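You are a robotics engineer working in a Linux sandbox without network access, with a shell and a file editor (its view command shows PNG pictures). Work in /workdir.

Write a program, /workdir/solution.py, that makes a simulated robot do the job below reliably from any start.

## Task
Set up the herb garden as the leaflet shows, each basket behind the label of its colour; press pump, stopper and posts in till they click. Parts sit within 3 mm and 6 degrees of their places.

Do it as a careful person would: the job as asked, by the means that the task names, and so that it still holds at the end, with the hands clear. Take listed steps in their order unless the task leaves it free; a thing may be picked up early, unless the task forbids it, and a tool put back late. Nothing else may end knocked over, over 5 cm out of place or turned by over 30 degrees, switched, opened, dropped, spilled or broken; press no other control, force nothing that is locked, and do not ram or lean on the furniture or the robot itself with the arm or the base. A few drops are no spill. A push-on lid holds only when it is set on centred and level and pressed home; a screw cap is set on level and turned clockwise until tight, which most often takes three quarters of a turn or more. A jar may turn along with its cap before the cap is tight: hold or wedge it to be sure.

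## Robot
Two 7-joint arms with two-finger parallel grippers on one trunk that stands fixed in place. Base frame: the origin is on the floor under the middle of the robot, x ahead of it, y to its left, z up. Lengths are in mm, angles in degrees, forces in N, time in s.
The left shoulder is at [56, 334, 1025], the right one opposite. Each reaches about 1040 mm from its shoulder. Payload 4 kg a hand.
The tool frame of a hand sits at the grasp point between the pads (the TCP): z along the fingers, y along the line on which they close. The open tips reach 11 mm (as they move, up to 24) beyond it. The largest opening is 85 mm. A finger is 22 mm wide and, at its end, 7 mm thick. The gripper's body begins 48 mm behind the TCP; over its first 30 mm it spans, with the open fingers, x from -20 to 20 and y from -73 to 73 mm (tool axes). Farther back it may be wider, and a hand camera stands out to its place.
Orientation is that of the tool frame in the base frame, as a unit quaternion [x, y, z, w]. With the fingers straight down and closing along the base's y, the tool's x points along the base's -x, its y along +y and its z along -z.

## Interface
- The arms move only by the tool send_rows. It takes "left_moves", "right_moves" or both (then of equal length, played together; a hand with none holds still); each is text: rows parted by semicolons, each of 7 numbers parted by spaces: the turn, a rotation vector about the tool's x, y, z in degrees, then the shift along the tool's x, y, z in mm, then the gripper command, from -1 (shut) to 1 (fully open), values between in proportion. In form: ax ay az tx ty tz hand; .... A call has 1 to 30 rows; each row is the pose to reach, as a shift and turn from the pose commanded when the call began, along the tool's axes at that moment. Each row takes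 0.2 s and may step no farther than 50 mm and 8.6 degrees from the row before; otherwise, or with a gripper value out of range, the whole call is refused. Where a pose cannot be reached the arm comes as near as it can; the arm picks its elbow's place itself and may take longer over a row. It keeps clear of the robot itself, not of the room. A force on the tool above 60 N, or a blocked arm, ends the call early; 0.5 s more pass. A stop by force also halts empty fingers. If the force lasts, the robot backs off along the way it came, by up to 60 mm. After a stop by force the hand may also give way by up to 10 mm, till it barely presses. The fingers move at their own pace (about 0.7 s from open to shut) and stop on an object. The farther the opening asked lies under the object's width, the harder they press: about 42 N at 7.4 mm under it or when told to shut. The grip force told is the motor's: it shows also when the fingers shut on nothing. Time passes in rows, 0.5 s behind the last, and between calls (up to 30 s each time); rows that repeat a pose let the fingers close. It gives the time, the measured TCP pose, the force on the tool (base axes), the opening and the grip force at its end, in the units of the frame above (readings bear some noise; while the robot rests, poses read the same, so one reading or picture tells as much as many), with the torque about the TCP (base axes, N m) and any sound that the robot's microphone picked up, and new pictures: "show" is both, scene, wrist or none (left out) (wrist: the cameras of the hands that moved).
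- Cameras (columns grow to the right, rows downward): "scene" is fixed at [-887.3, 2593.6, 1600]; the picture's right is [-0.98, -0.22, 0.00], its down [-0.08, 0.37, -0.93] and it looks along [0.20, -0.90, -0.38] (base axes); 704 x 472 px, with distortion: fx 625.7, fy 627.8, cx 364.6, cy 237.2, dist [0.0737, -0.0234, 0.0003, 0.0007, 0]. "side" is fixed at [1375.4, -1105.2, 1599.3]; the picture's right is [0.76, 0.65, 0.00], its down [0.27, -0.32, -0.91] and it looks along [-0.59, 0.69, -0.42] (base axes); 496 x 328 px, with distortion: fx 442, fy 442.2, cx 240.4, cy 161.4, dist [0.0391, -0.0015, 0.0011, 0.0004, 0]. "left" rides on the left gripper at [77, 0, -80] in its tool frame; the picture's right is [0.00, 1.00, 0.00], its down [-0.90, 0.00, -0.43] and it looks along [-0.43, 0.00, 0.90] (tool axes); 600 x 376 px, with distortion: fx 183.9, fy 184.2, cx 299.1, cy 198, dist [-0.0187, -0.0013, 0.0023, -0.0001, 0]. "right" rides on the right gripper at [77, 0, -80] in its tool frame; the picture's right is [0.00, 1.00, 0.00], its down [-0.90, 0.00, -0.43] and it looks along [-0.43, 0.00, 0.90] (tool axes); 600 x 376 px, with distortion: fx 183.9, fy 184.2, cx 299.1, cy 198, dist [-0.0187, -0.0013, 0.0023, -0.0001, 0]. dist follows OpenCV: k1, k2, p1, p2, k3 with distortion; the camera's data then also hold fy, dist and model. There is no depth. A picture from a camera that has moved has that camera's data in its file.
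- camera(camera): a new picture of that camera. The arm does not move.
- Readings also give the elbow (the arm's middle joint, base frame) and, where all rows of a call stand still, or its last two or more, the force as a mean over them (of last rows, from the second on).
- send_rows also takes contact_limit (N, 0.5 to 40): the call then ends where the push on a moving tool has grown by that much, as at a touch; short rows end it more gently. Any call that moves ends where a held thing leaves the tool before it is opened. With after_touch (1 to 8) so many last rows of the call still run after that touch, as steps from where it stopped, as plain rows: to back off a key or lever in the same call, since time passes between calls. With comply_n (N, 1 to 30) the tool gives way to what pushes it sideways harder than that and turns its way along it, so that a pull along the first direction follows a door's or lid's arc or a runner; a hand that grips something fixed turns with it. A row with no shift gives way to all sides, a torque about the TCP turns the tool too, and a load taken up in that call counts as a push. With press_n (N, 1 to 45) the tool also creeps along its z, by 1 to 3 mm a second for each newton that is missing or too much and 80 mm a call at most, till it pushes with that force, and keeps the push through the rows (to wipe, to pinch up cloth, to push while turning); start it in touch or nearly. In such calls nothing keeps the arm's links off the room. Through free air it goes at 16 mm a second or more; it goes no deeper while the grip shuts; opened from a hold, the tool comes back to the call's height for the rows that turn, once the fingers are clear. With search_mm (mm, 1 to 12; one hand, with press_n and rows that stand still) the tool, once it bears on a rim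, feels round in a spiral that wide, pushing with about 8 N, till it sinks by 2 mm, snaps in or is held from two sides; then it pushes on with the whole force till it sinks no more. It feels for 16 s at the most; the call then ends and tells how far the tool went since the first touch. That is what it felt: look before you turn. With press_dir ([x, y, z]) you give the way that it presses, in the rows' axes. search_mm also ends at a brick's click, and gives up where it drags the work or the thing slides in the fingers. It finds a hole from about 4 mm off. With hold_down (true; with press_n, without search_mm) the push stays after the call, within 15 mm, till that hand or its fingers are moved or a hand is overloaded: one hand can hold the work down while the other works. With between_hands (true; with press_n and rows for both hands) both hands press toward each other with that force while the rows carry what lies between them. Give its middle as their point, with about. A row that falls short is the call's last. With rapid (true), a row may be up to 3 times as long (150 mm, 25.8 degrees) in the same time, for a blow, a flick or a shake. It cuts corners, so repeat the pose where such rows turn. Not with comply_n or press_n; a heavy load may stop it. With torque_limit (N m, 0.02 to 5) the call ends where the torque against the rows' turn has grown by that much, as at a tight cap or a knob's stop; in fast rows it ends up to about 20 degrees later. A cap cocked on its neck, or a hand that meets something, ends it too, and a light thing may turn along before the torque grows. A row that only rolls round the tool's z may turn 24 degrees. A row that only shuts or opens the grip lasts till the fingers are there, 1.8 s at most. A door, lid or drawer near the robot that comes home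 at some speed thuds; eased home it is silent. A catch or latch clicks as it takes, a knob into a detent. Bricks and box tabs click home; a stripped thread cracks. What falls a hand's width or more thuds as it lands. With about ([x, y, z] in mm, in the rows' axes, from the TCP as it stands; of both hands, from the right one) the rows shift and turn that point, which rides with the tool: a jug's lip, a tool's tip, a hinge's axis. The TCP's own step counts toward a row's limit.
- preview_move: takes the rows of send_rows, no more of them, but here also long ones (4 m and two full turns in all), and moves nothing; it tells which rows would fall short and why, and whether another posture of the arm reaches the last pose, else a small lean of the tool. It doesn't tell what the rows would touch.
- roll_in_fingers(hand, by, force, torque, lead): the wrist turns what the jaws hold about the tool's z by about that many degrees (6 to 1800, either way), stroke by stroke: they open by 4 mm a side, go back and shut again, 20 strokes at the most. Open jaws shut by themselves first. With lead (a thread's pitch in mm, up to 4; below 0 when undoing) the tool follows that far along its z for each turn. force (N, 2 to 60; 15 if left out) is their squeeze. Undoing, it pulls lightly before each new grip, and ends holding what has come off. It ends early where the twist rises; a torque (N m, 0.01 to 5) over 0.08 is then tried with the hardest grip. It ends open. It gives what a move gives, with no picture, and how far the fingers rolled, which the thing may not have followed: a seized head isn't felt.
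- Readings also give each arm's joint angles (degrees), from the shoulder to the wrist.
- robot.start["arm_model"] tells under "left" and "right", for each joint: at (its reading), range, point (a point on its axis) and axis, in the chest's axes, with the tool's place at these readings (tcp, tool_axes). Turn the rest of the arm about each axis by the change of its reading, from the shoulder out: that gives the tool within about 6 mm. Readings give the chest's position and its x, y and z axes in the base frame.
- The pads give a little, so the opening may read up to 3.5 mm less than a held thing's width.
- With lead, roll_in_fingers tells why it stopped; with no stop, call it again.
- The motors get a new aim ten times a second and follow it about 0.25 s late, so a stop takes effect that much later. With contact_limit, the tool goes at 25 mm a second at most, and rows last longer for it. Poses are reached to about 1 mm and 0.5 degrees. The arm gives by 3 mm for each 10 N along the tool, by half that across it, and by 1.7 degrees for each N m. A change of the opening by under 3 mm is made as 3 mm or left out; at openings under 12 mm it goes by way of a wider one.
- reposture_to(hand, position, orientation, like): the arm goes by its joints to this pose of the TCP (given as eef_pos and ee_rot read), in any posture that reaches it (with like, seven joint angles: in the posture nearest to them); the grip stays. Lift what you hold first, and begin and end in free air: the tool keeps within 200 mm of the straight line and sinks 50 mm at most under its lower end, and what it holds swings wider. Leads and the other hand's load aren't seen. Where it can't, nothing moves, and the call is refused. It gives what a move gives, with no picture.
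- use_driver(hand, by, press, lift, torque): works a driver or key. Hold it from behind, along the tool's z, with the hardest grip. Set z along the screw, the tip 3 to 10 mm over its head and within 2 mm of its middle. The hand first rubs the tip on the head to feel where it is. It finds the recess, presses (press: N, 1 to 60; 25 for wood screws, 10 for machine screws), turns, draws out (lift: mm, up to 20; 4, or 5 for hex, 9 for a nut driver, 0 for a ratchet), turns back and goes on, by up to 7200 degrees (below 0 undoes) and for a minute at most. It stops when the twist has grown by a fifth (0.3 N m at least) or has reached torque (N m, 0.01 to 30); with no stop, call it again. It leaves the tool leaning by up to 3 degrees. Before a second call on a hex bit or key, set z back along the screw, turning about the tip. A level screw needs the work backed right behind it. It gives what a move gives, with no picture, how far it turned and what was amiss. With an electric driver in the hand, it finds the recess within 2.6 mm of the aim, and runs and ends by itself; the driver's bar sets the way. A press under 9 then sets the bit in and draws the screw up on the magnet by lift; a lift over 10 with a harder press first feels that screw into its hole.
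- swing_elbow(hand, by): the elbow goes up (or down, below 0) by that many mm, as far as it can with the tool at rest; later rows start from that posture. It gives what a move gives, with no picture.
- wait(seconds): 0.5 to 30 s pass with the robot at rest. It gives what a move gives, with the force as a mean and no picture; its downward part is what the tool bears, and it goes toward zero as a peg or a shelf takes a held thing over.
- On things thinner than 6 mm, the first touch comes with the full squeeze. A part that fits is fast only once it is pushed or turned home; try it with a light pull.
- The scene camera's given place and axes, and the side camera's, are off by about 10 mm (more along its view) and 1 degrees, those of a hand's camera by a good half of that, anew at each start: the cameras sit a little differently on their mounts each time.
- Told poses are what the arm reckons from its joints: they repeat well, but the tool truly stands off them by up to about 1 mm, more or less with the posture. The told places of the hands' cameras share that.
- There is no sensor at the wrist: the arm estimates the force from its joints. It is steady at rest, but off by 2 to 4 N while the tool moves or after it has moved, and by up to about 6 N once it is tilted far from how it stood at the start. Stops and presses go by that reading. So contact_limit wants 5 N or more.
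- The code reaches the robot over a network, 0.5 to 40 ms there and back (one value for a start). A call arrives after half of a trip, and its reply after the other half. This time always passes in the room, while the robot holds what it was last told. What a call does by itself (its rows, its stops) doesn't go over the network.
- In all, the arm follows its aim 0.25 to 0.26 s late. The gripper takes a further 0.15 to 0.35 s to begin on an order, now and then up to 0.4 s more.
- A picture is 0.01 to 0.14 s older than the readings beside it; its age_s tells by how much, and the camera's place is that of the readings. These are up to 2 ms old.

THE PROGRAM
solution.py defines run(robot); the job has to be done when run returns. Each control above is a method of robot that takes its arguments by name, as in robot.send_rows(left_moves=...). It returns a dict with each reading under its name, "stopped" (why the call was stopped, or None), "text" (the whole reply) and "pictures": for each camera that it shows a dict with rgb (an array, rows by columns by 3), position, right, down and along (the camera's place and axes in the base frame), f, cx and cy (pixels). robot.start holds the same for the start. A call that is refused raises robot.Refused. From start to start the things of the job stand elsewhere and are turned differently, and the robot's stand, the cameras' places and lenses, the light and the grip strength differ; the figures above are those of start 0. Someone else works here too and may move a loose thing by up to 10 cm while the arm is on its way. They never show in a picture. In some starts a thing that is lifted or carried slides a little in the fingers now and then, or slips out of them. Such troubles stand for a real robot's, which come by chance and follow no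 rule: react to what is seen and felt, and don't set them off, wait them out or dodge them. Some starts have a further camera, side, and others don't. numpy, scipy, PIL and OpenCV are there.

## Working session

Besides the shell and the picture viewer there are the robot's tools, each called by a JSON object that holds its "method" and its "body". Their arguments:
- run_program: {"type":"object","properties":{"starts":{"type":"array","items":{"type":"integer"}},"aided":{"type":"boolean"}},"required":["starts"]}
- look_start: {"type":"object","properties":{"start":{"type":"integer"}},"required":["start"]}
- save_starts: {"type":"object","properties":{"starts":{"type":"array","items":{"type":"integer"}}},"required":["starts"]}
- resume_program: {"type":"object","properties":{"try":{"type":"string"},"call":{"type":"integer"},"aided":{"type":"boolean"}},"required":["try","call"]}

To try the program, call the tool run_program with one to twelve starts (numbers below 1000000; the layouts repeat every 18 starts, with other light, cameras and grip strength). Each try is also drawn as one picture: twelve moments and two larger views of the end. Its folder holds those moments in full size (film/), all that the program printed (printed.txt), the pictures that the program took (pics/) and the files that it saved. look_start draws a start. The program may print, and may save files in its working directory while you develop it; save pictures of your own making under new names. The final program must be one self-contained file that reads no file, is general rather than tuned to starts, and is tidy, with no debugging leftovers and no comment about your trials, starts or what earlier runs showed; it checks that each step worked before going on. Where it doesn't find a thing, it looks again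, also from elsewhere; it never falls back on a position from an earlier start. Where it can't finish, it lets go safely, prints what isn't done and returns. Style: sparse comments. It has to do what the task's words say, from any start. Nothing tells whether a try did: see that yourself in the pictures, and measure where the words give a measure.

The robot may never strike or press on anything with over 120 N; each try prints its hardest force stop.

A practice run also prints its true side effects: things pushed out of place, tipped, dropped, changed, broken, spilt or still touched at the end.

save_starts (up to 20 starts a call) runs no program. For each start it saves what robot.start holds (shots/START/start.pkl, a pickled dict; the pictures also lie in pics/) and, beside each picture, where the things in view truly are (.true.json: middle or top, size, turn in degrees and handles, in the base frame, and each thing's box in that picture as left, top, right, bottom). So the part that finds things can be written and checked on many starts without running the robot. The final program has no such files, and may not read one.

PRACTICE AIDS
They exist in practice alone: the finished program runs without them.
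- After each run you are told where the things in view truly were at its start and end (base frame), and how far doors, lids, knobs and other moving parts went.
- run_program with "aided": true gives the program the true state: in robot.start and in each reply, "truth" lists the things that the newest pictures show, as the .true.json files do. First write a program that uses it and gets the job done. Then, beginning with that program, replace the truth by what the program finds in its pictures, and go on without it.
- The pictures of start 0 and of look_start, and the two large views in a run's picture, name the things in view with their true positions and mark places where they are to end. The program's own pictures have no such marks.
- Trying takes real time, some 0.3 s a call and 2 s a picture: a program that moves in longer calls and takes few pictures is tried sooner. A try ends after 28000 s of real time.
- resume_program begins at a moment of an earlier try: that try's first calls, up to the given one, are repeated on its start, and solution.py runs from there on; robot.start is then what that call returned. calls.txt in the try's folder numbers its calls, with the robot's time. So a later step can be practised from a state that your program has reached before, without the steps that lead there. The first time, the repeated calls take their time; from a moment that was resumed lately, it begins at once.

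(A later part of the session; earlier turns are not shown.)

View /workdir/tmp/a.png

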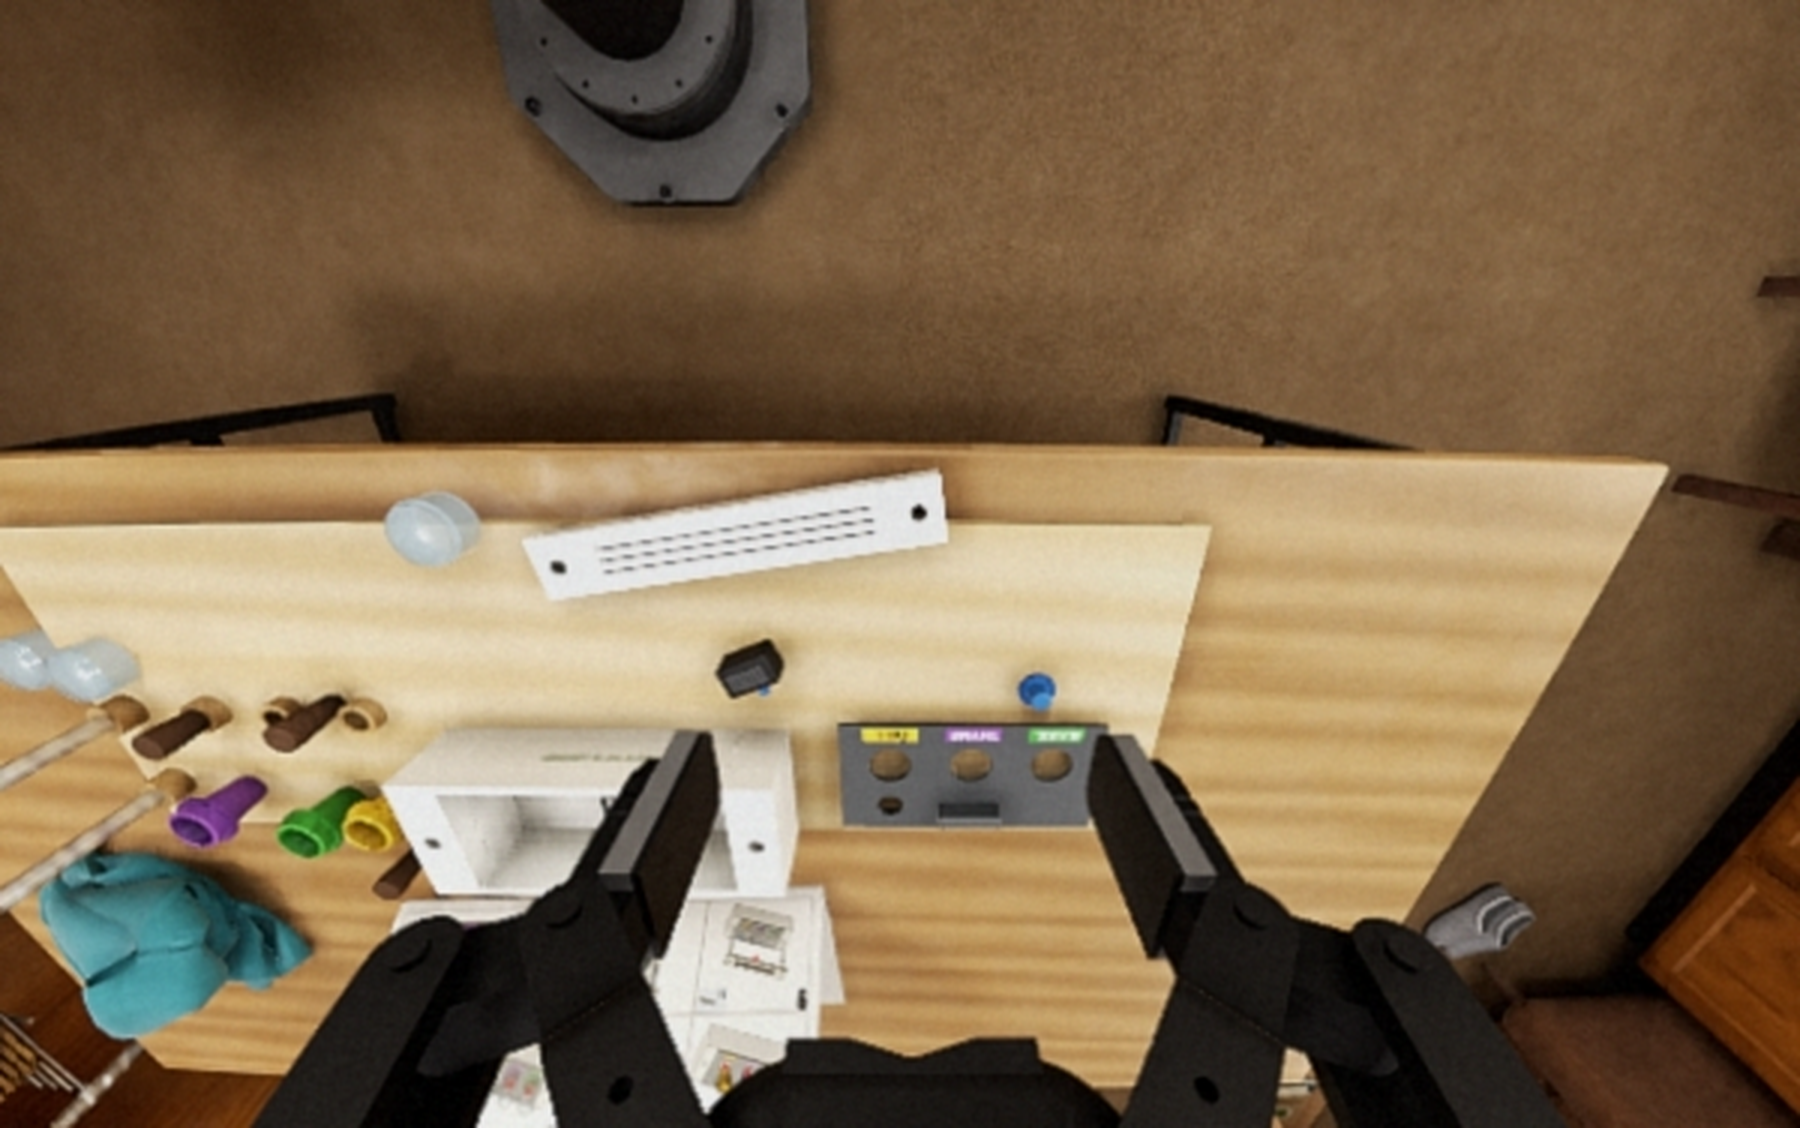

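View /workdir/tmp/b.png

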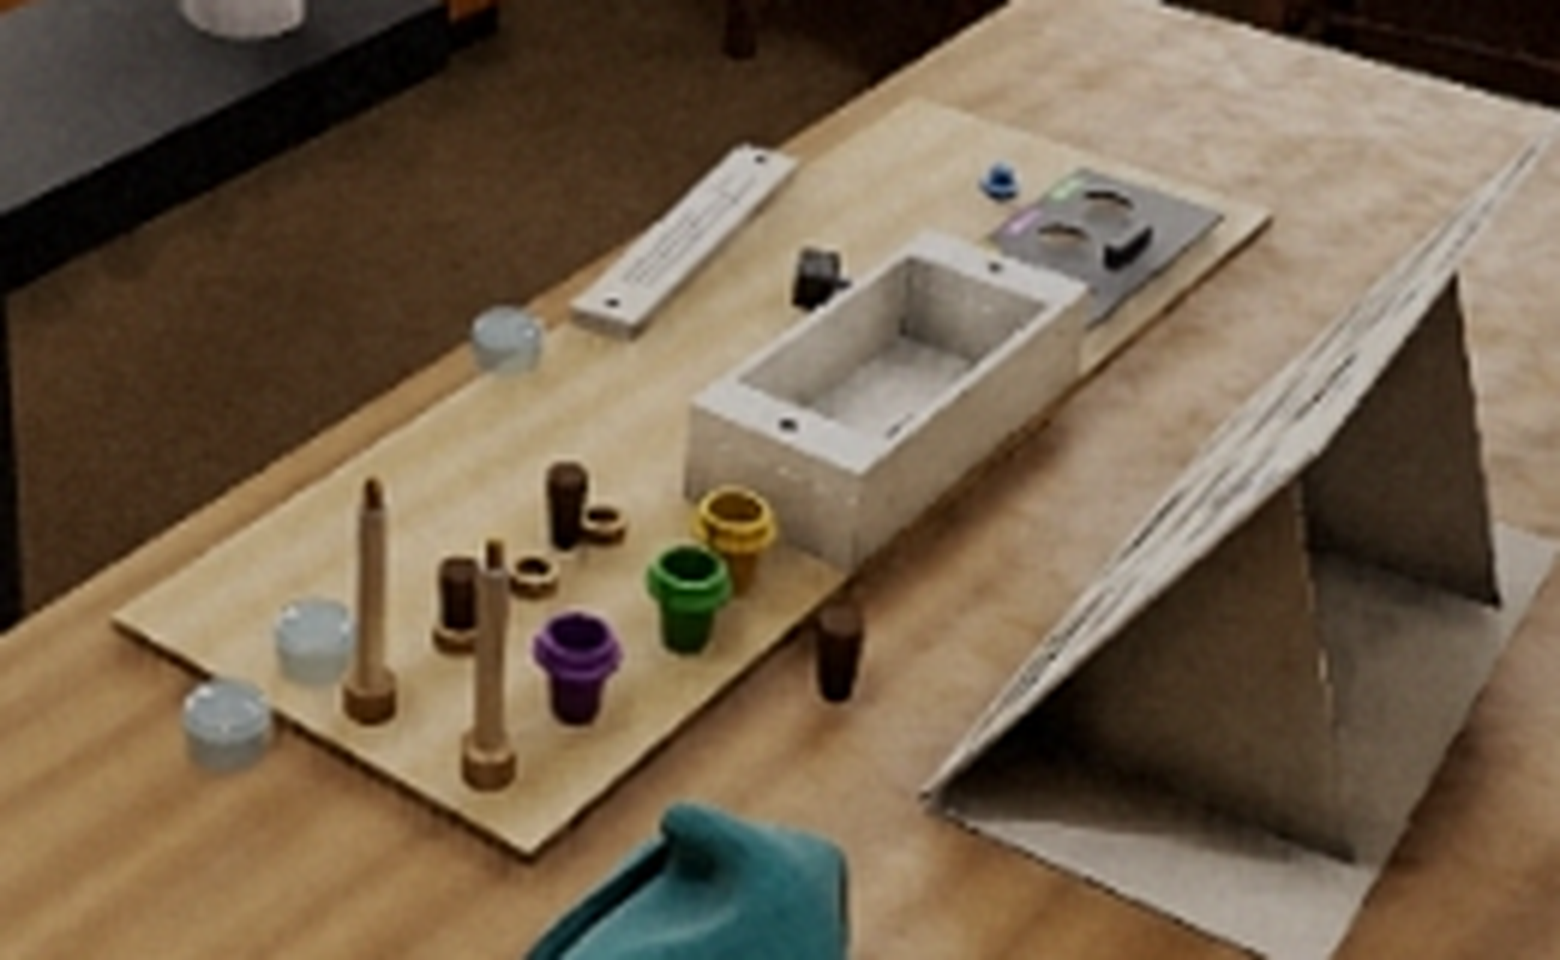

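```bash
cd /workdir; cat > tmp/truth.py <<'E'
import json,glob,pickle
for s in range(18):
    th={}
    for f in glob.glob(f'shots/{s}/pics/*.true.json'):
        for t in json.load(open(f))['things']:
            th[(t['name'],tuple(t['centre']))]=t
    st=pickle.load(open(f'shots/{s}/start.pkl','rb'))
    print('start',s,st['left_eef_pos'],st['right_eef_pos'],st['chest position'],list(st['pictures']))
    for k in sorted(th):
        t=th[k]; print('   ',t['name'].ljust(16),t['centre'],t['size'],'yaw',t['yaw'],'tilt',t['tilt'],t['foot_top_z'],{a:b for a,b in t.items() if a not in('name','centre','size','yaw','tilt','foot_top_z','box')} or '')
E
python3 tmp/truth.py | sed 's/\.0//g'
```

```text
start 0 [505.3, 356.2, 993.7] [442.4, -610.4, 1068.6] [-0.1, -0.1, 1024.9] ['scene', 'right', 'left', 'side']
    basil basket     [775, -112, 756] [45, 45, 49] yaw 5 tilt 0 [732, 781] 
    clear dome       [531, 56, 747] [45, 45, 30] yaw -124 tilt 0 [732, 762] 
    clear dome       [639, -321, 735] [45, 45, 30] yaw 75 tilt 0 [720, 750] 
    clear dome       [640, -253, 747] [45, 45, 30] yaw -7 tilt 0 [732, 762] 
    dill basket      [765, -53, 756] [45, 45, 49] yaw -90 tilt 0 [732, 781] 
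    filler stopper   [656, 460, 743] [28, 28, 23] yaw 152 tilt 0 [732, 755] 
    garden board     [670, 135, 735] [860, 280, 30] yaw -90 tilt 0 [720, 750] 
    grow deck        [740, 415, 746] [208, 106, 29] yaw -90 tilt 0 [732, 761] 
    lamp post        [685, -263, 801] [15, 15, 138] yaw -90 tilt 0 [732, 870] 
    lamp post        [760, -263, 801] [15, 15, 138] yaw -90 tilt 0 [732, 870] 
    light bar        [537, 251, 740] [270, 44, 16] yaw -81 tilt 0 [732, 748] 
    peat plug        [675, -82, 755] [24, 24, 47] yaw -13 tilt 0 [732, 779] 
    peat plug        [685, -190, 755] [24, 24, 47] yaw -90 tilt 0 [732, 779] 
    peat plug        [850, -84, 743] [24, 24, 47] yaw -42 tilt 0 [720, 767] 
    thyme basket     [765, -197, 756] [45, 45, 49] yaw -90 tilt 0 [732, 781] 
    water pump       [639, 253, 745] [40, 26, 36] yaw 113 tilt 90 [732, 758] 
start 1 [457, 294.4, 1046.2] [520.1, -156.6, 1028.4] [-0.1, 0, 1024.9] ['scene', 'right', 'left', 'side']
    basil basket     [765, -125, 756] [45, 45, 49] yaw -90 tilt 0 [732, 781] 
    clear dome       [584, 194, 747] [45, 45, 30] yaw -61 tilt 0 [732, 762] 
    clear dome       [624, -235, 747] [45, 45, 30] yaw 103 tilt 0 [732, 762] 
    clear dome       [694, -317, 741] [45, 45, 30] yaw -11 tilt 18 [719, 763] 
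    dill basket      [743, -59, 756] [45, 45, 49] yaw 63 tilt 0 [732, 781] 
    filler stopper   [621, 354, 743] [28, 28, 23] yaw 86 tilt 0 [732, 755] 
    garden board     [670, 135, 735] [860, 280, 30] yaw -90 tilt 0 [720, 750] 
    grow deck        [755, 499, 746] [208, 106, 29] yaw -27 tilt 0 [732, 761] 
    lamp post        [685, -263, 801] [15, 15, 138] yaw -90 tilt 0 [732, 870] 
    lamp post        [760, -263, 801] [15, 15, 138] yaw -90 tilt 0 [732, 870] 
    light bar        [570, 405, 740] [270, 44, 16] yaw -90 tilt 0 [732, 748] 
    peat plug        [649, -57, 755] [24, 24, 47] yaw -113 tilt 0 [732, 779] 
    peat plug        [761, -330, 743] [24, 24, 47] yaw 2 tilt 0 [720, 767] 
    peat plug        [834, -128, 743] [24, 24, 47] yaw -126 tilt 0 [720, 767] 
    thyme basket     [765, -197, 756] [45, 45, 49] yaw -90 tilt 0 [732, 781] 
    water pump       [665, 278, 745] [40, 26, 36] yaw 94 tilt 90 [732, 758] 
start 2 [506.5, 196.4, 1031.4] [510.2, -186.6, 1046] [0.1, 0, 1024.6] ['scene', 'right', 'left', 'side']
    basil basket     [757, -166, 756] [45, 45, 49] yaw -170 tilt 0 [732, 781] 
    clear dome       [578, -293, 747] [45, 45, 30] yaw 134 tilt 0 [732, 762] 
    clear dome       [582, 7, 747] [45, 45, 30] yaw 169 tilt 0 [732, 762] 
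    clear dome       [775, -384, 735] [45, 45, 30] yaw -16 tilt 0 [720, 750] 
    dill basket      [765, -103, 756] [45, 45, 49] yaw -90 tilt 0 [732, 781] 
    filler stopper   [640, 365, 743] [28, 28, 23] yaw -90 tilt 0 [732, 755] 
    garden board     [670, 85, 735] [860, 280, 30] yaw -90 tilt 0 [720, 750] 
    grow deck        [740, 365, 746] [208, 106, 29] yaw -90 tilt 0 [732, 761] 
    lamp post        [685, -313, 801] [15, 15, 138] yaw -90 tilt 0 [732, 870] 
    lamp post        [760, -313, 801] [15, 15, 138] yaw -90 tilt 0 [732, 870] 
    light bar        [567, 240, 740] [270, 44, 16] yaw -92 tilt 0 [732, 748] 
    peat plug        [645, -365, 743] [24, 24, 47] yaw 162 tilt 0 [720, 767] 
    peat plug        [685, -175, 755] [24, 24, 47] yaw -90 tilt 0 [732, 779] 
    peat plug        [863, 113, 743] [24, 24, 47] yaw 2 tilt 0 [720, 767] 
    thyme basket     [765, -247, 756] [45, 45, 49] yaw -90 tilt 0 [732, 781] 
    water pump       [643, 441, 745] [40, 26, 36] yaw -147 tilt 90 [732, 758] 
start 3 [487.4, 240.4, 1010.4] [507.8, -193.8, 1050.9] [-0, -0, 1024.7] ['scene', 'right', 'left', 'side']
    basil basket     [765, -225, 756] [45, 45, 49] yaw -90 tilt 0 [732, 781] 
    clear dome       [531, -14, 747] [45, 45, 30] yaw -55 tilt 0 [732, 762] 
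    clear dome       [595, -245, 747] [45, 45, 30] yaw -90 tilt 0 [732, 762] 
    clear dome       [598, -385, 747] [45, 45, 30] yaw -43 tilt 0 [732, 762] 
    dill basket      [783, -152, 756] [45, 45, 49] yaw -160 tilt 0 [732, 781] 
    filler stopper   [648, 281, 743] [28, 28, 23] yaw 117 tilt 0 [732, 755] 
    garden board     [670, 35, 735] [860, 280, 30] yaw -90 tilt 0 [720, 750] 
    grow deck        [740, 315, 746] [208, 106, 29] yaw -90 tilt 0 [732, 761] 
    lamp post        [685, -363, 801] [15, 15, 138] yaw -90 tilt 0 [732, 870] 
    lamp post        [760, -363, 801] [15, 15, 138] yaw -90 tilt 0 [732, 870] 
    light bar        [521, 254, 737] [270, 44, 16] yaw 94 tilt 20 [719, 755] 
    peat plug        [682, -406, 743] [24, 24, 47] yaw -9 tilt 0 [720, 767] 
    peat plug        [698, -132, 755] [24, 24, 47] yaw 96 tilt 0 [732, 779] 
    peat plug        [845, -140, 743] [24, 24, 47] yaw -29 tilt 0 [720, 767] 
    thyme basket     [765, -297, 756] [45, 45, 49] yaw -90 tilt 0 [732, 781] 
    water pump       [631, 377, 745] [40, 26, 36] yaw -80 tilt 90 [732, 758] 
start 4 [461.1, 288.3, 1024.8] [326.1, -554.6, 1066.4] [-0.2, 0.1, 1024.9] ['scene', 'right', 'left', 'side']
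    basil basket     [765, -125, 756] [45, 45, 49] yaw -90 tilt 0 [732, 781] 
    clear dome       [575, -274, 747] [45, 45, 30] yaw -25 tilt 0 [732, 762] 
    clear dome       [626, -97, 747] [45, 45, 30] yaw -89 tilt 0 [732, 762] 
    clear dome       [734, -321, 735] [45, 45, 30] yaw 112 tilt 0 [720, 750] 
    dill basket      [765, -53, 756] [45, 45, 49] yaw -90 tilt 0 [732, 781] 
    filler stopper   [610, 370, 743] [28, 28, 23] yaw -119 tilt 0 [732, 755] 
    garden board     [670, 135, 735] [860, 280, 30] yaw -90 tilt 0 [720, 750] 
    grow deck        [746, 436, 746] [208, 106, 29] yaw -101 tilt 0 [732, 761] 
    lamp post        [685, -263, 801] [15, 15, 138] yaw -90 tilt 0 [732, 870] 
    lamp post        [760, -263, 801] [15, 15, 138] yaw -90 tilt 0 [732, 870] 
    light bar        [539, 355, 740] [270, 44, 16] yaw -89 tilt 0 [732, 748] 
    peat plug        [654, -224, 755] [24, 24, 47] yaw 86 tilt 0 [732, 779] 
    peat plug        [691, -34, 755] [24, 24, 47] yaw -66 tilt 0 [732, 779] 
    peat plug        [820, -138, 743] [24, 24, 47] yaw 43 tilt 0 [720, 767] 
    thyme basket     [765, -197, 756] [45, 45, 49] yaw -90 tilt 0 [732, 781] 
    water pump       [659, 257, 745] [40, 26, 36] yaw 3 tilt 90 [732, 758] 
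start 5 [439.3, 135.5, 1069.1] [489.4, -236.1, 1013.5] [0, -0.1, 1024.9] ['scene', 'right', 'left', 'side']
    basil basket     [765, -275, 756] [45, 45, 49] yaw -90 tilt 0 [732, 781] 
    clear dome       [600, 61, 747] [45, 45, 30] yaw -2 tilt 0 [732, 762] 
    clear dome       [617, -279, 747] [45, 45, 30] yaw 162 tilt 0 [732, 762] 
    clear dome       [620, -410, 747] [45, 45, 30] yaw 88 tilt 0 [732, 762] 
    dill basket      [765, -203, 756] [45, 45, 49] yaw -90 tilt 0 [732, 781] 
    filler stopper   [657, 64, 743] [28, 28, 23] yaw 164 tilt 0 [732, 755] 
    garden board     [670, -15, 735] [860, 280, 30] yaw -90 tilt 0 [720, 750] 
    grow deck        [695, 361, 746] [208, 106, 29] yaw -72 tilt 0 [732, 761] 
    lamp post        [685, -413, 801] [15, 15, 138] yaw -90 tilt 0 [732, 870] 
    lamp post        [760, -413, 801] [15, 15, 138] yaw -90 tilt 0 [732, 870] 
    light bar        [570, 255, 740] [270, 44, 16] yaw -90 tilt 0 [732, 748] 
    peat plug        [613, -348, 755] [24, 24, 47] yaw 169 tilt 0 [732, 779] 
    peat plug        [685, -213, 756] [24, 24, 47] yaw -118 tilt 13 [730, 783] 
    peat plug        [853, -167, 743] [24, 24, 47] yaw 1 tilt 0 [720, 767] 
    thyme basket     [765, -347, 756] [45, 45, 49] yaw -90 tilt 0 [732, 781] 
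    water pump       [531, 83, 745] [40, 26, 36] yaw -140 tilt 90 [732, 758] 
start 6 [440.9, 130.2, 1052.7] [450.7, -304.5, 1084.4] [0.1, 0, 1024.8] ['scene', 'right', 'left', 'side']
    basil basket     [765, -275, 756] [45, 45, 49] yaw -90 tilt 0 [732, 781] 
    clear dome       [580, -164, 747] [45, 45, 30] yaw 116 tilt 0 [732, 762] 
    clear dome       [609, -360, 747] [45, 45, 30] yaw -14 tilt 0 [732, 762] 
    clear dome       [628, -287, 747] [45, 45, 30] yaw 125 tilt 0 [732, 762] 
    dill basket      [765, -203, 756] [45, 45, 49] yaw -90 tilt 0 [732, 781] 
    filler stopper   [588, 66, 743] [28, 28, 23] yaw -31 tilt 0 [732, 755] 
    garden board     [670, -15, 735] [860, 280, 30] yaw -90 tilt 0 [720, 750] 
    grow deck        [753, 359, 746] [208, 106, 29] yaw 36 tilt 0 [732, 761] 
    lamp post        [685, -413, 801] [15, 15, 138] yaw -90 tilt 0 [732, 870] 
    lamp post        [760, -413, 801] [15, 15, 138] yaw -90 tilt 0 [732, 870] 
    light bar        [547, 283, 740] [270, 44, 16] yaw -98 tilt 0 [732, 748] 
    peat plug        [664, -159, 755] [24, 24, 47] yaw -174 tilt 0 [732, 779] 
    peat plug        [703, -464, 743] [24, 24, 47] yaw 74 tilt 0 [720, 767] 
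    peat plug        [849, -139, 743] [24, 24, 47] yaw 146 tilt 0 [720, 767] 
    thyme basket     [765, -347, 756] [45, 45, 49] yaw -90 tilt 0 [732, 781] 
    water pump       [573, -81, 745] [40, 26, 36] yaw -17 tilt 90 [732, 758] 
start 7 [467.5, 277.2, 1042.5] [422.8, -181.4, 1069.5] [0.1, 0.1, 1024.7] ['scene', 'right', 'left', 'side']
    basil basket     [765, -175, 756] [45, 45, 49] yaw -90 tilt 0 [732, 781] 
    clear dome       [565, 1, 747] [45, 45, 30] yaw 143 tilt 0 [732, 762] 
    clear dome       [595, -195, 747] [45, 45, 30] yaw -90 tilt 0 [732, 762] 
    clear dome       [725, -375, 735] [45, 45, 30] yaw -134 tilt 0 [720, 750] 
    dill basket      [765, -103, 756] [45, 45, 49] yaw -90 tilt 0 [732, 781] 
    filler stopper   [631, 350, 743] [28, 28, 23] yaw 13 tilt 0 [732, 755] 
    garden board     [670, 85, 735] [860, 280, 30] yaw -90 tilt 0 [720, 750] 
    grow deck        [742, 402, 746] [208, 106, 29] yaw 104 tilt 0 [732, 761] 
    lamp post        [685, -313, 801] [15, 15, 138] yaw -90 tilt 0 [732, 870] 
    lamp post        [760, -313, 801] [15, 15, 138] yaw -90 tilt 0 [732, 870] 
    light bar        [570, 355, 740] [270, 44, 16] yaw -90 tilt 0 [732, 748] 
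    peat plug        [648, -333, 755] [24, 24, 47] yaw -17 tilt 0 [732, 779] 
    peat plug        [703, -95, 755] [24, 24, 47] yaw -57 tilt 0 [732, 779] 
    peat plug        [834, -176, 730] [24, 24, 47] yaw 90 tilt 84 [712, 749] 
    thyme basket     [765, -247, 756] [45, 45, 49] yaw -90 tilt 0 [732, 781] 
    water pump       [640, 280, 750] [40, 26, 36] yaw -90 tilt 0 [732, 768] 
start 8 [444.7, 114.7, 1048.2] [289.1, -591.9, 1079.8] [0, -0, 1025] ['scene', 'right', 'left', 'side']
    basil basket     [765, -275, 756] [45, 45, 49] yaw -90 tilt 0 [732, 781] 
    clear dome       [562, 5, 747] [45, 45, 30] yaw 51 tilt 0 [732, 762] 
    clear dome       [618, -338, 747] [45, 45, 30] yaw 23 tilt 0 [732, 762] 
    clear dome       [627, -413, 747] [45, 45, 30] yaw 66 tilt 0 [732, 762] 
    dill basket      [785, -216, 756] [45, 45, 49] yaw 177 tilt 0 [732, 781] 
    filler stopper   [597, 65, 743] [28, 28, 23] yaw -176 tilt 0 [732, 755] 
    garden board     [670, -15, 735] [860, 280, 30] yaw -90 tilt 0 [720, 750] 
    grow deck        [781, 348, 745] [208, 106, 29] yaw 94 tilt 6 [722, 768] 
    lamp post        [685, -413, 801] [15, 15, 138] yaw -90 tilt 0 [732, 870] 
    lamp post        [760, -413, 801] [15, 15, 138] yaw -90 tilt 0 [732, 870] 
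    light bar        [639, 352, 740] [270, 44, 16] yaw -93 tilt 0 [732, 748] 
    peat plug        [606, -484, 743] [24, 24, 47] yaw -178 tilt 0 [720, 767] 
    peat plug        [671, -237, 755] [24, 24, 47] yaw 148 tilt 0 [732, 779] 
    peat plug        [847, -151, 743] [24, 24, 47] yaw 95 tilt 0 [720, 767] 
    thyme basket     [765, -347, 756] [45, 45, 49] yaw -90 tilt 0 [732, 781] 
    water pump       [670, 92, 745] [40, 26, 36] yaw 65 tilt 90 [732, 758] 
start 9 [501.2, 209, 1030.1] [288.3, -592.9, 1078.8] [0.1, 0.1, 1024.8] ['scene', 'right', 'left', 'side']
    basil basket     [765, -225, 756] [45, 45, 49] yaw -90 tilt 0 [732, 781] 
    clear dome       [532, -132, 747] [45, 45, 30] yaw 105 tilt 0 [732, 762] 
    clear dome       [619, -345, 747] [45, 45, 30] yaw -176 tilt 0 [732, 762] 
    clear dome       [657, -421, 735] [45, 45, 30] yaw 61 tilt 0 [720, 750] 
    dill basket      [765, -153, 756] [45, 45, 49] yaw -90 tilt 0 [732, 781] 
    filler stopper   [542, 127, 743] [28, 28, 23] yaw -115 tilt 0 [732, 755] 
    garden board     [670, 35, 735] [860, 280, 30] yaw -90 tilt 0 [720, 750] 
    grow deck        [785, 379, 746] [208, 106, 29] yaw -171 tilt 0 [732, 761] 
    lamp post        [685, -363, 801] [15, 15, 138] yaw -90 tilt 0 [732, 870] 
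    lamp post        [760, -363, 801] [15, 15, 138] yaw -90 tilt 0 [732, 870] 
    light bar        [558, 368, 740] [270, 44, 16] yaw 94 tilt 0 [732, 748] 
    peat plug        [646, -218, 755] [24, 24, 47] yaw 58 tilt 0 [732, 779] 
    peat plug        [751, -432, 743] [24, 24, 47] yaw -76 tilt 0 [720, 767] 
    peat plug        [856, -120, 743] [24, 24, 47] yaw -49 tilt 0 [720, 767] 
    thyme basket     [765, -297, 756] [45, 45, 49] yaw -90 tilt 0 [732, 781] 
    water pump       [612, 135, 745] [40, 26, 36] yaw -80 tilt 90 [732, 758] 
start 10 [492.5, 231.3, 1067] [327.4, -553.4, 1096.2] [0, -0.1, 1024.9] ['scene', 'right', 'left', 'side']
    basil basket     [765, -225, 756] [45, 45, 49] yaw -90 tilt 0 [732, 781] 
    clear dome       [581, 100, 747] [45, 45, 30] yaw -62 tilt 0 [732, 762] 
    clear dome       [595, -325, 747] [45, 45, 30] yaw -90 tilt 0 [732, 762] 
    clear dome       [595, -245, 747] [45, 45, 30] yaw -90 tilt 0 [732, 762] 
    dill basket      [765, -153, 756] [45, 45, 49] yaw -90 tilt 0 [732, 781] 
    filler stopper   [654, 371, 743] [28, 28, 23] yaw -177 tilt 0 [732, 755] 
    garden board     [670, 35, 735] [860, 280, 30] yaw -90 tilt 0 [720, 750] 
    grow deck        [740, 315, 746] [208, 106, 29] yaw -90 tilt 0 [732, 761] 
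    lamp post        [685, -363, 801] [15, 15, 138] yaw -90 tilt 0 [732, 870] 
    lamp post        [760, -363, 801] [15, 15, 138] yaw -90 tilt 0 [732, 870] 
    light bar        [570, 305, 740] [270, 44, 16] yaw -90 tilt 0 [732, 748] 
    peat plug        [613, -413, 743] [24, 24, 47] yaw 168 tilt 0 [720, 767] 
    peat plug        [654, -195, 755] [24, 24, 47] yaw -177 tilt 0 [732, 779] 
    peat plug        [822, -150, 743] [24, 24, 47] yaw 25 tilt 0 [720, 767] 
    thyme basket     [765, -297, 756] [45, 45, 49] yaw -90 tilt 0 [732, 781] 
    water pump       [648, 324, 745] [40, 26, 36] yaw 175 tilt 90 [732, 758] 
start 11 [539.7, 64.9, 1079.6] [460.7, -289, 1073.5] [0, 0.1, 1024.8] ['scene', 'right', 'left', 'side']
    basil basket     [765, -325, 756] [45, 45, 49] yaw -90 tilt 0 [732, 781] 
    clear dome       [519, -159, 743] [45, 45, 30] yaw -70 tilt 27 [717, 770] 
    clear dome       [634, -505, 744] [45, 45, 30] yaw -170 tilt 29 [718, 770] 
    clear dome       [723, -523, 735] [45, 45, 30] yaw 38 tilt 0 [720, 750] 
    dill basket      [765, -253, 756] [45, 45, 49] yaw -90 tilt 0 [732, 781] 
    filler stopper   [555, 37, 743] [28, 28, 23] yaw 49 tilt 0 [732, 755] 
    garden board     [670, -65, 735] [860, 280, 30] yaw -90 tilt 0 [720, 750] 
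    grow deck        [737, 197, 746] [208, 106, 29] yaw -92 tilt 0 [732, 761] 
    lamp post        [685, -463, 801] [15, 15, 138] yaw -90 tilt 0 [732, 870] 
    lamp post        [760, -463, 801] [15, 15, 138] yaw -90 tilt 0 [732, 870] 
    light bar        [570, 205, 740] [270, 44, 16] yaw -90 tilt 0 [732, 748] 
    peat plug        [652, -284, 755] [24, 24, 47] yaw 50 tilt 0 [732, 779] 
    peat plug        [705, -426, 755] [24, 24, 47] yaw -116 tilt 0 [732, 779] 
    peat plug        [850, -296, 743] [24, 24, 47] yaw -118 tilt 0 [720, 767] 
    thyme basket     [765, -397, 756] [45, 45, 49] yaw -90 tilt 0 [732, 781] 
    water pump       [632, 304, 745] [40, 26, 36] yaw -139 tilt 90 [732, 758] 
start 12 [453.1, 79.9, 1098.2] [525.3, -343.5, 1006.3] [0, 0, 1024.7] ['scene', 'right', 'left', 'side']
    basil basket     [765, -325, 756] [45, 45, 49] yaw -90 tilt 0 [732, 781] 
    clear dome       [543, -423, 747] [45, 45, 30] yaw -83 tilt 0 [732, 762] 
    clear dome       [581, -341, 747] [45, 45, 30] yaw 81 tilt 0 [732, 762] 
    clear dome       [695, -531, 735] [45, 45, 30] yaw 2 tilt 0 [720, 750] 
    dill basket      [765, -253, 756] [45, 45, 49] yaw -90 tilt 0 [732, 781] 
    filler stopper   [639, 122, 743] [28, 28, 23] yaw 12 tilt 0 [732, 755] 
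    garden board     [670, -65, 735] [860, 280, 30] yaw -90 tilt 0 [720, 750] 
    grow deck        [765, 284, 746] [208, 106, 29] yaw -117 tilt 0 [732, 761] 
    lamp post        [685, -463, 801] [15, 15, 138] yaw -90 tilt 0 [732, 870] 
    lamp post        [760, -463, 801] [15, 15, 138] yaw -90 tilt 0 [732, 870] 
    light bar        [539, 242, 740] [270, 44, 16] yaw 81 tilt 0 [732, 748] 
    peat plug        [660, -288, 755] [24, 24, 47] yaw 180 tilt 0 [732, 779] 
    peat plug        [699, -423, 755] [24, 24, 47] yaw -45 tilt 0 [732, 779] 
    peat plug        [846, -218, 743] [24, 24, 47] yaw -127 tilt 0 [720, 767] 
    thyme basket     [765, -397, 756] [45, 45, 49] yaw -90 tilt 0 [732, 781] 
    water pump       [577, -108, 745] [40, 26, 36] yaw 15 tilt 90 [732, 758] 
start 13 [507.1, 329.4, 1067.6] [515.3, -173.1, 1022.2] [-0.1, -0.1, 1024.8] ['scene', 'right', 'left', 'side']
    basil basket     [765, -125, 756] [45, 45, 49] yaw -90 tilt 0 [732, 781] 
    clear dome       [567, 120, 747] [45, 45, 30] yaw -137 tilt 0 [732, 762] 
    clear dome       [576, -236, 747] [45, 45, 30] yaw -34 tilt 0 [732, 762] 
    clear dome       [620, -142, 747] [45, 45, 30] yaw 148 tilt 0 [732, 762] 
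    dill basket      [765, -53, 756] [45, 45, 49] yaw -90 tilt 0 [732, 781] 
    filler stopper   [590, 292, 743] [28, 28, 23] yaw -60 tilt 0 [732, 755] 
    garden board     [670, 135, 735] [860, 280, 30] yaw -90 tilt 0 [720, 750] 
    grow deck        [740, 415, 746] [208, 106, 29] yaw -90 tilt 0 [732, 761] 
    lamp post        [685, -263, 801] [15, 15, 138] yaw -90 tilt 0 [732, 870] 
    lamp post        [760, -263, 801] [15, 15, 138] yaw -90 tilt 0 [732, 870] 
    light bar        [566, 494, 740] [270, 44, 16] yaw 95 tilt 0 [732, 748] 
    peat plug        [673, -319, 730] [24, 24, 47] yaw 1 tilt 84 [712, 749] 
    peat plug        [703, -105, 755] [24, 24, 47] yaw -66 tilt 0 [732, 779] 
    peat plug        [859, -45, 743] [24, 24, 47] yaw 57 tilt 0 [720, 767] 
    thyme basket     [765, -197, 756] [45, 45, 49] yaw -90 tilt 0 [732, 781] 
    water pump       [634, 367, 745] [40, 26, 36] yaw -85 tilt 90 [732, 758] 
start 14 [482.9, 249.6, 1054.4] [417, -193.7, 1089.8] [0, -0, 1024.8] ['scene', 'right', 'left', 'side']
    basil basket     [765, -175, 756] [45, 45, 49] yaw -90 tilt 0 [732, 781] 
    clear dome       [554, -200, 747] [45, 45, 30] yaw 7 tilt 0 [732, 762] 
    clear dome       [632, -196, 747] [45, 45, 30] yaw 11 tilt 0 [732, 762] 
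    clear dome       [722, -375, 735] [45, 45, 30] yaw -102 tilt 0 [720, 750] 
    dill basket      [765, -103, 756] [45, 45, 49] yaw -90 tilt 0 [732, 781] 
    filler stopper   [629, 328, 743] [28, 28, 23] yaw -161 tilt 0 [732, 755] 
    garden board     [670, 85, 735] [860, 280, 30] yaw -90 tilt 0 [720, 750] 
    grow deck        [754, 439, 746] [208, 106, 29] yaw -11 tilt 0 [732, 761] 
    lamp post        [685, -313, 801] [15, 15, 138] yaw -90 tilt 0 [732, 870] 
    lamp post        [760, -313, 801] [15, 15, 138] yaw -90 tilt 0 [732, 870] 
    light bar        [570, 355, 740] [270, 44, 16] yaw -90 tilt 0 [732, 748] 
    peat plug        [635, -290, 755] [24, 24, 47] yaw -167 tilt 0 [732, 779] 
    peat plug        [715, -142, 755] [24, 24, 47] yaw -74 tilt 0 [732, 779] 
    peat plug        [855, -24, 743] [24, 24, 47] yaw 49 tilt 0 [720, 767] 
    thyme basket     [765, -247, 756] [45, 45, 49] yaw -90 tilt 0 [732, 781] 
    water pump       [566, 171, 745] [40, 26, 36] yaw -90 tilt 90 [732, 758] 
start 15 [452.3, 81.3, 1053.1] [348.9, -701.7, 1030.1] [-0, 0, 1024.9] ['scene', 'right', 'left', 'side']
    basil basket     [765, -325, 756] [45, 45, 49] yaw -90 tilt 0 [732, 781] 
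    clear dome       [575, 13, 747] [45, 45, 30] yaw 137 tilt 0 [732, 762] 
    clear dome       [577, -459, 747] [45, 45, 30] yaw 158 tilt 0 [732, 762] 
    clear dome       [759, -518, 741] [45, 45, 30] yaw -37 tilt 17 [717, 764] 
    dill basket      [765, -253, 756] [45, 45, 49] yaw -90 tilt 0 [732, 781] 
    filler stopper   [640, 110, 743] [28, 28, 23] yaw 14 tilt 0 [732, 755] 
    garden board     [670, -65, 735] [860, 280, 30] yaw -90 tilt 0 [720, 750] 
    grow deck        [742, 314, 746] [208, 106, 29] yaw -90 tilt 0 [732, 761] 
    lamp post        [685, -463, 801] [15, 15, 138] yaw -90 tilt 0 [732, 870] 
    lamp post        [760, -463, 801] [15, 15, 138] yaw -90 tilt 0 [732, 870] 
    light bar        [570, 205, 740] [270, 44, 16] yaw -90 tilt 0 [732, 748] 
    peat plug        [646, -215, 755] [24, 24, 47] yaw -63 tilt 0 [732, 779] 
    peat plug        [703, -428, 755] [24, 24, 47] yaw 66 tilt 0 [732, 779] 
    peat plug        [706, -283, 755] [24, 24, 47] yaw 63 tilt 0 [732, 779] 
    thyme basket     [765, -397, 756] [45, 45, 49] yaw -90 tilt 0 [732, 781] 
    water pump       [581, -73, 745] [40, 26, 36] yaw 130 tilt 90 [732, 758] 
start 16 [482.4, 248.8, 1074.4] [307.1, -573.5, 1076.9] [0.1, -0.2, 1024.8] ['scene', 'right', 'left', 'side']
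    basil basket     [765, -175, 756] [45, 45, 49] yaw -90 tilt 0 [732, 781] 
    clear dome       [521, -77, 744] [45, 45, 30] yaw 57 tilt 30 [715, 773] 
    clear dome       [595, -275, 747] [45, 45, 30] yaw -90 tilt 0 [732, 762] 
    clear dome       [685, -237, 747] [45, 45, 30] yaw -105 tilt 0 [732, 762] 
    dill basket      [743, -96, 756] [45, 45, 49] yaw -175 tilt 0 [732, 781] 
    filler stopper   [574, 30, 743] [28, 28, 23] yaw -93 tilt 0 [732, 755] 
    garden board     [670, 85, 735] [860, 280, 30] yaw -90 tilt 0 [720, 750] 
    grow deck        [739, 418, 746] [208, 106, 29] yaw -92 tilt 0 [732, 761] 
    lamp post        [685, -313, 801] [15, 15, 138] yaw -90 tilt 0 [732, 870] 
    lamp post        [760, -313, 801] [15, 15, 138] yaw -90 tilt 0 [732, 870] 
    light bar        [570, 355, 740] [270, 44, 16] yaw -90 tilt 0 [732, 748] 
    peat plug        [596, -356, 743] [24, 24, 47] yaw 80 tilt 0 [720, 767] 
    peat plug        [672, -155, 755] [24, 24, 47] yaw 94 tilt 0 [732, 779] 
    peat plug        [841, -141, 743] [24, 24, 47] yaw 43 tilt 0 [720, 767] 
    thyme basket     [765, -247, 756] [45, 45, 49] yaw -90 tilt 0 [732, 781] 
    water pump       [539, 145, 745] [40, 26, 36] yaw -5 tilt 90 [732, 758] 
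start 17 [431.3, 159.2, 1089.9] [299.2, -581.9, 1093.4] [0.2, 0, 1024.9] ['scene', 'right', 'left', 'side']
    basil basket     [765, -225, 756] [45, 45, 49] yaw -90 tilt 0 [732, 781] 
    clear dome       [556, -146, 747] [45, 45, 30] yaw 108 tilt 0 [732, 762] 
    clear dome       [625, -461, 735] [45, 45, 30] yaw -176 tilt 180 [720, 750] 
    clear dome       [626, -229, 747] [45, 45, 30] yaw 65 tilt 0 [732, 762] 
    dill basket      [765, -153, 756] [45, 45, 49] yaw -90 tilt 0 [732, 781] 
    filler stopper   [610, 151, 743] [28, 28, 23] yaw 96 tilt 0 [732, 755] 
    grow deck        [684, 394, 746] [208, 106, 29] yaw -35 tilt 0 [732, 761] 
    lamp post        [685, -363, 801] [15, 15, 138] yaw -90 tilt 0 [732, 870] 
    lamp post        [760, -363, 801] [15, 15, 138] yaw -90 tilt 0 [732, 870] 
    light bar        [520, 215, 736] [270, 44, 16] yaw -91 tilt 23 [719, 753] 
    peat plug        [615, -297, 755] [24, 24, 47] yaw 42 tilt 0 [732, 779] 
    peat plug        [663, -111, 755] [24, 24, 47] yaw -150 tilt 0 [732, 779] 
    peat plug        [852, -169, 743] [24, 24, 47] yaw 160 tilt 0 [720, 767] 
    thyme basket     [787, -301, 756] [45, 45, 49] yaw -100 tilt 0 [732, 781] 
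    water pump       [598, 238, 745] [40, 26, 36] yaw 133 tilt 90 [732, 758] 
```

```bash
cd /workdir; python3 -c "
from PIL import Image
for n,rng in (('m1',range(0,9)),('m2',range(9,18))):
    M=Image.new('RGB',(1800,1128))
    for i,s in enumerate(rng):
        M.paste(Image.open(f'shots/{s}/pics/000_left.png'),(600*(i%3),376*(i//3)))
    M.save(f'tmp/{n}.png')
"
```

```text
(no output)
```

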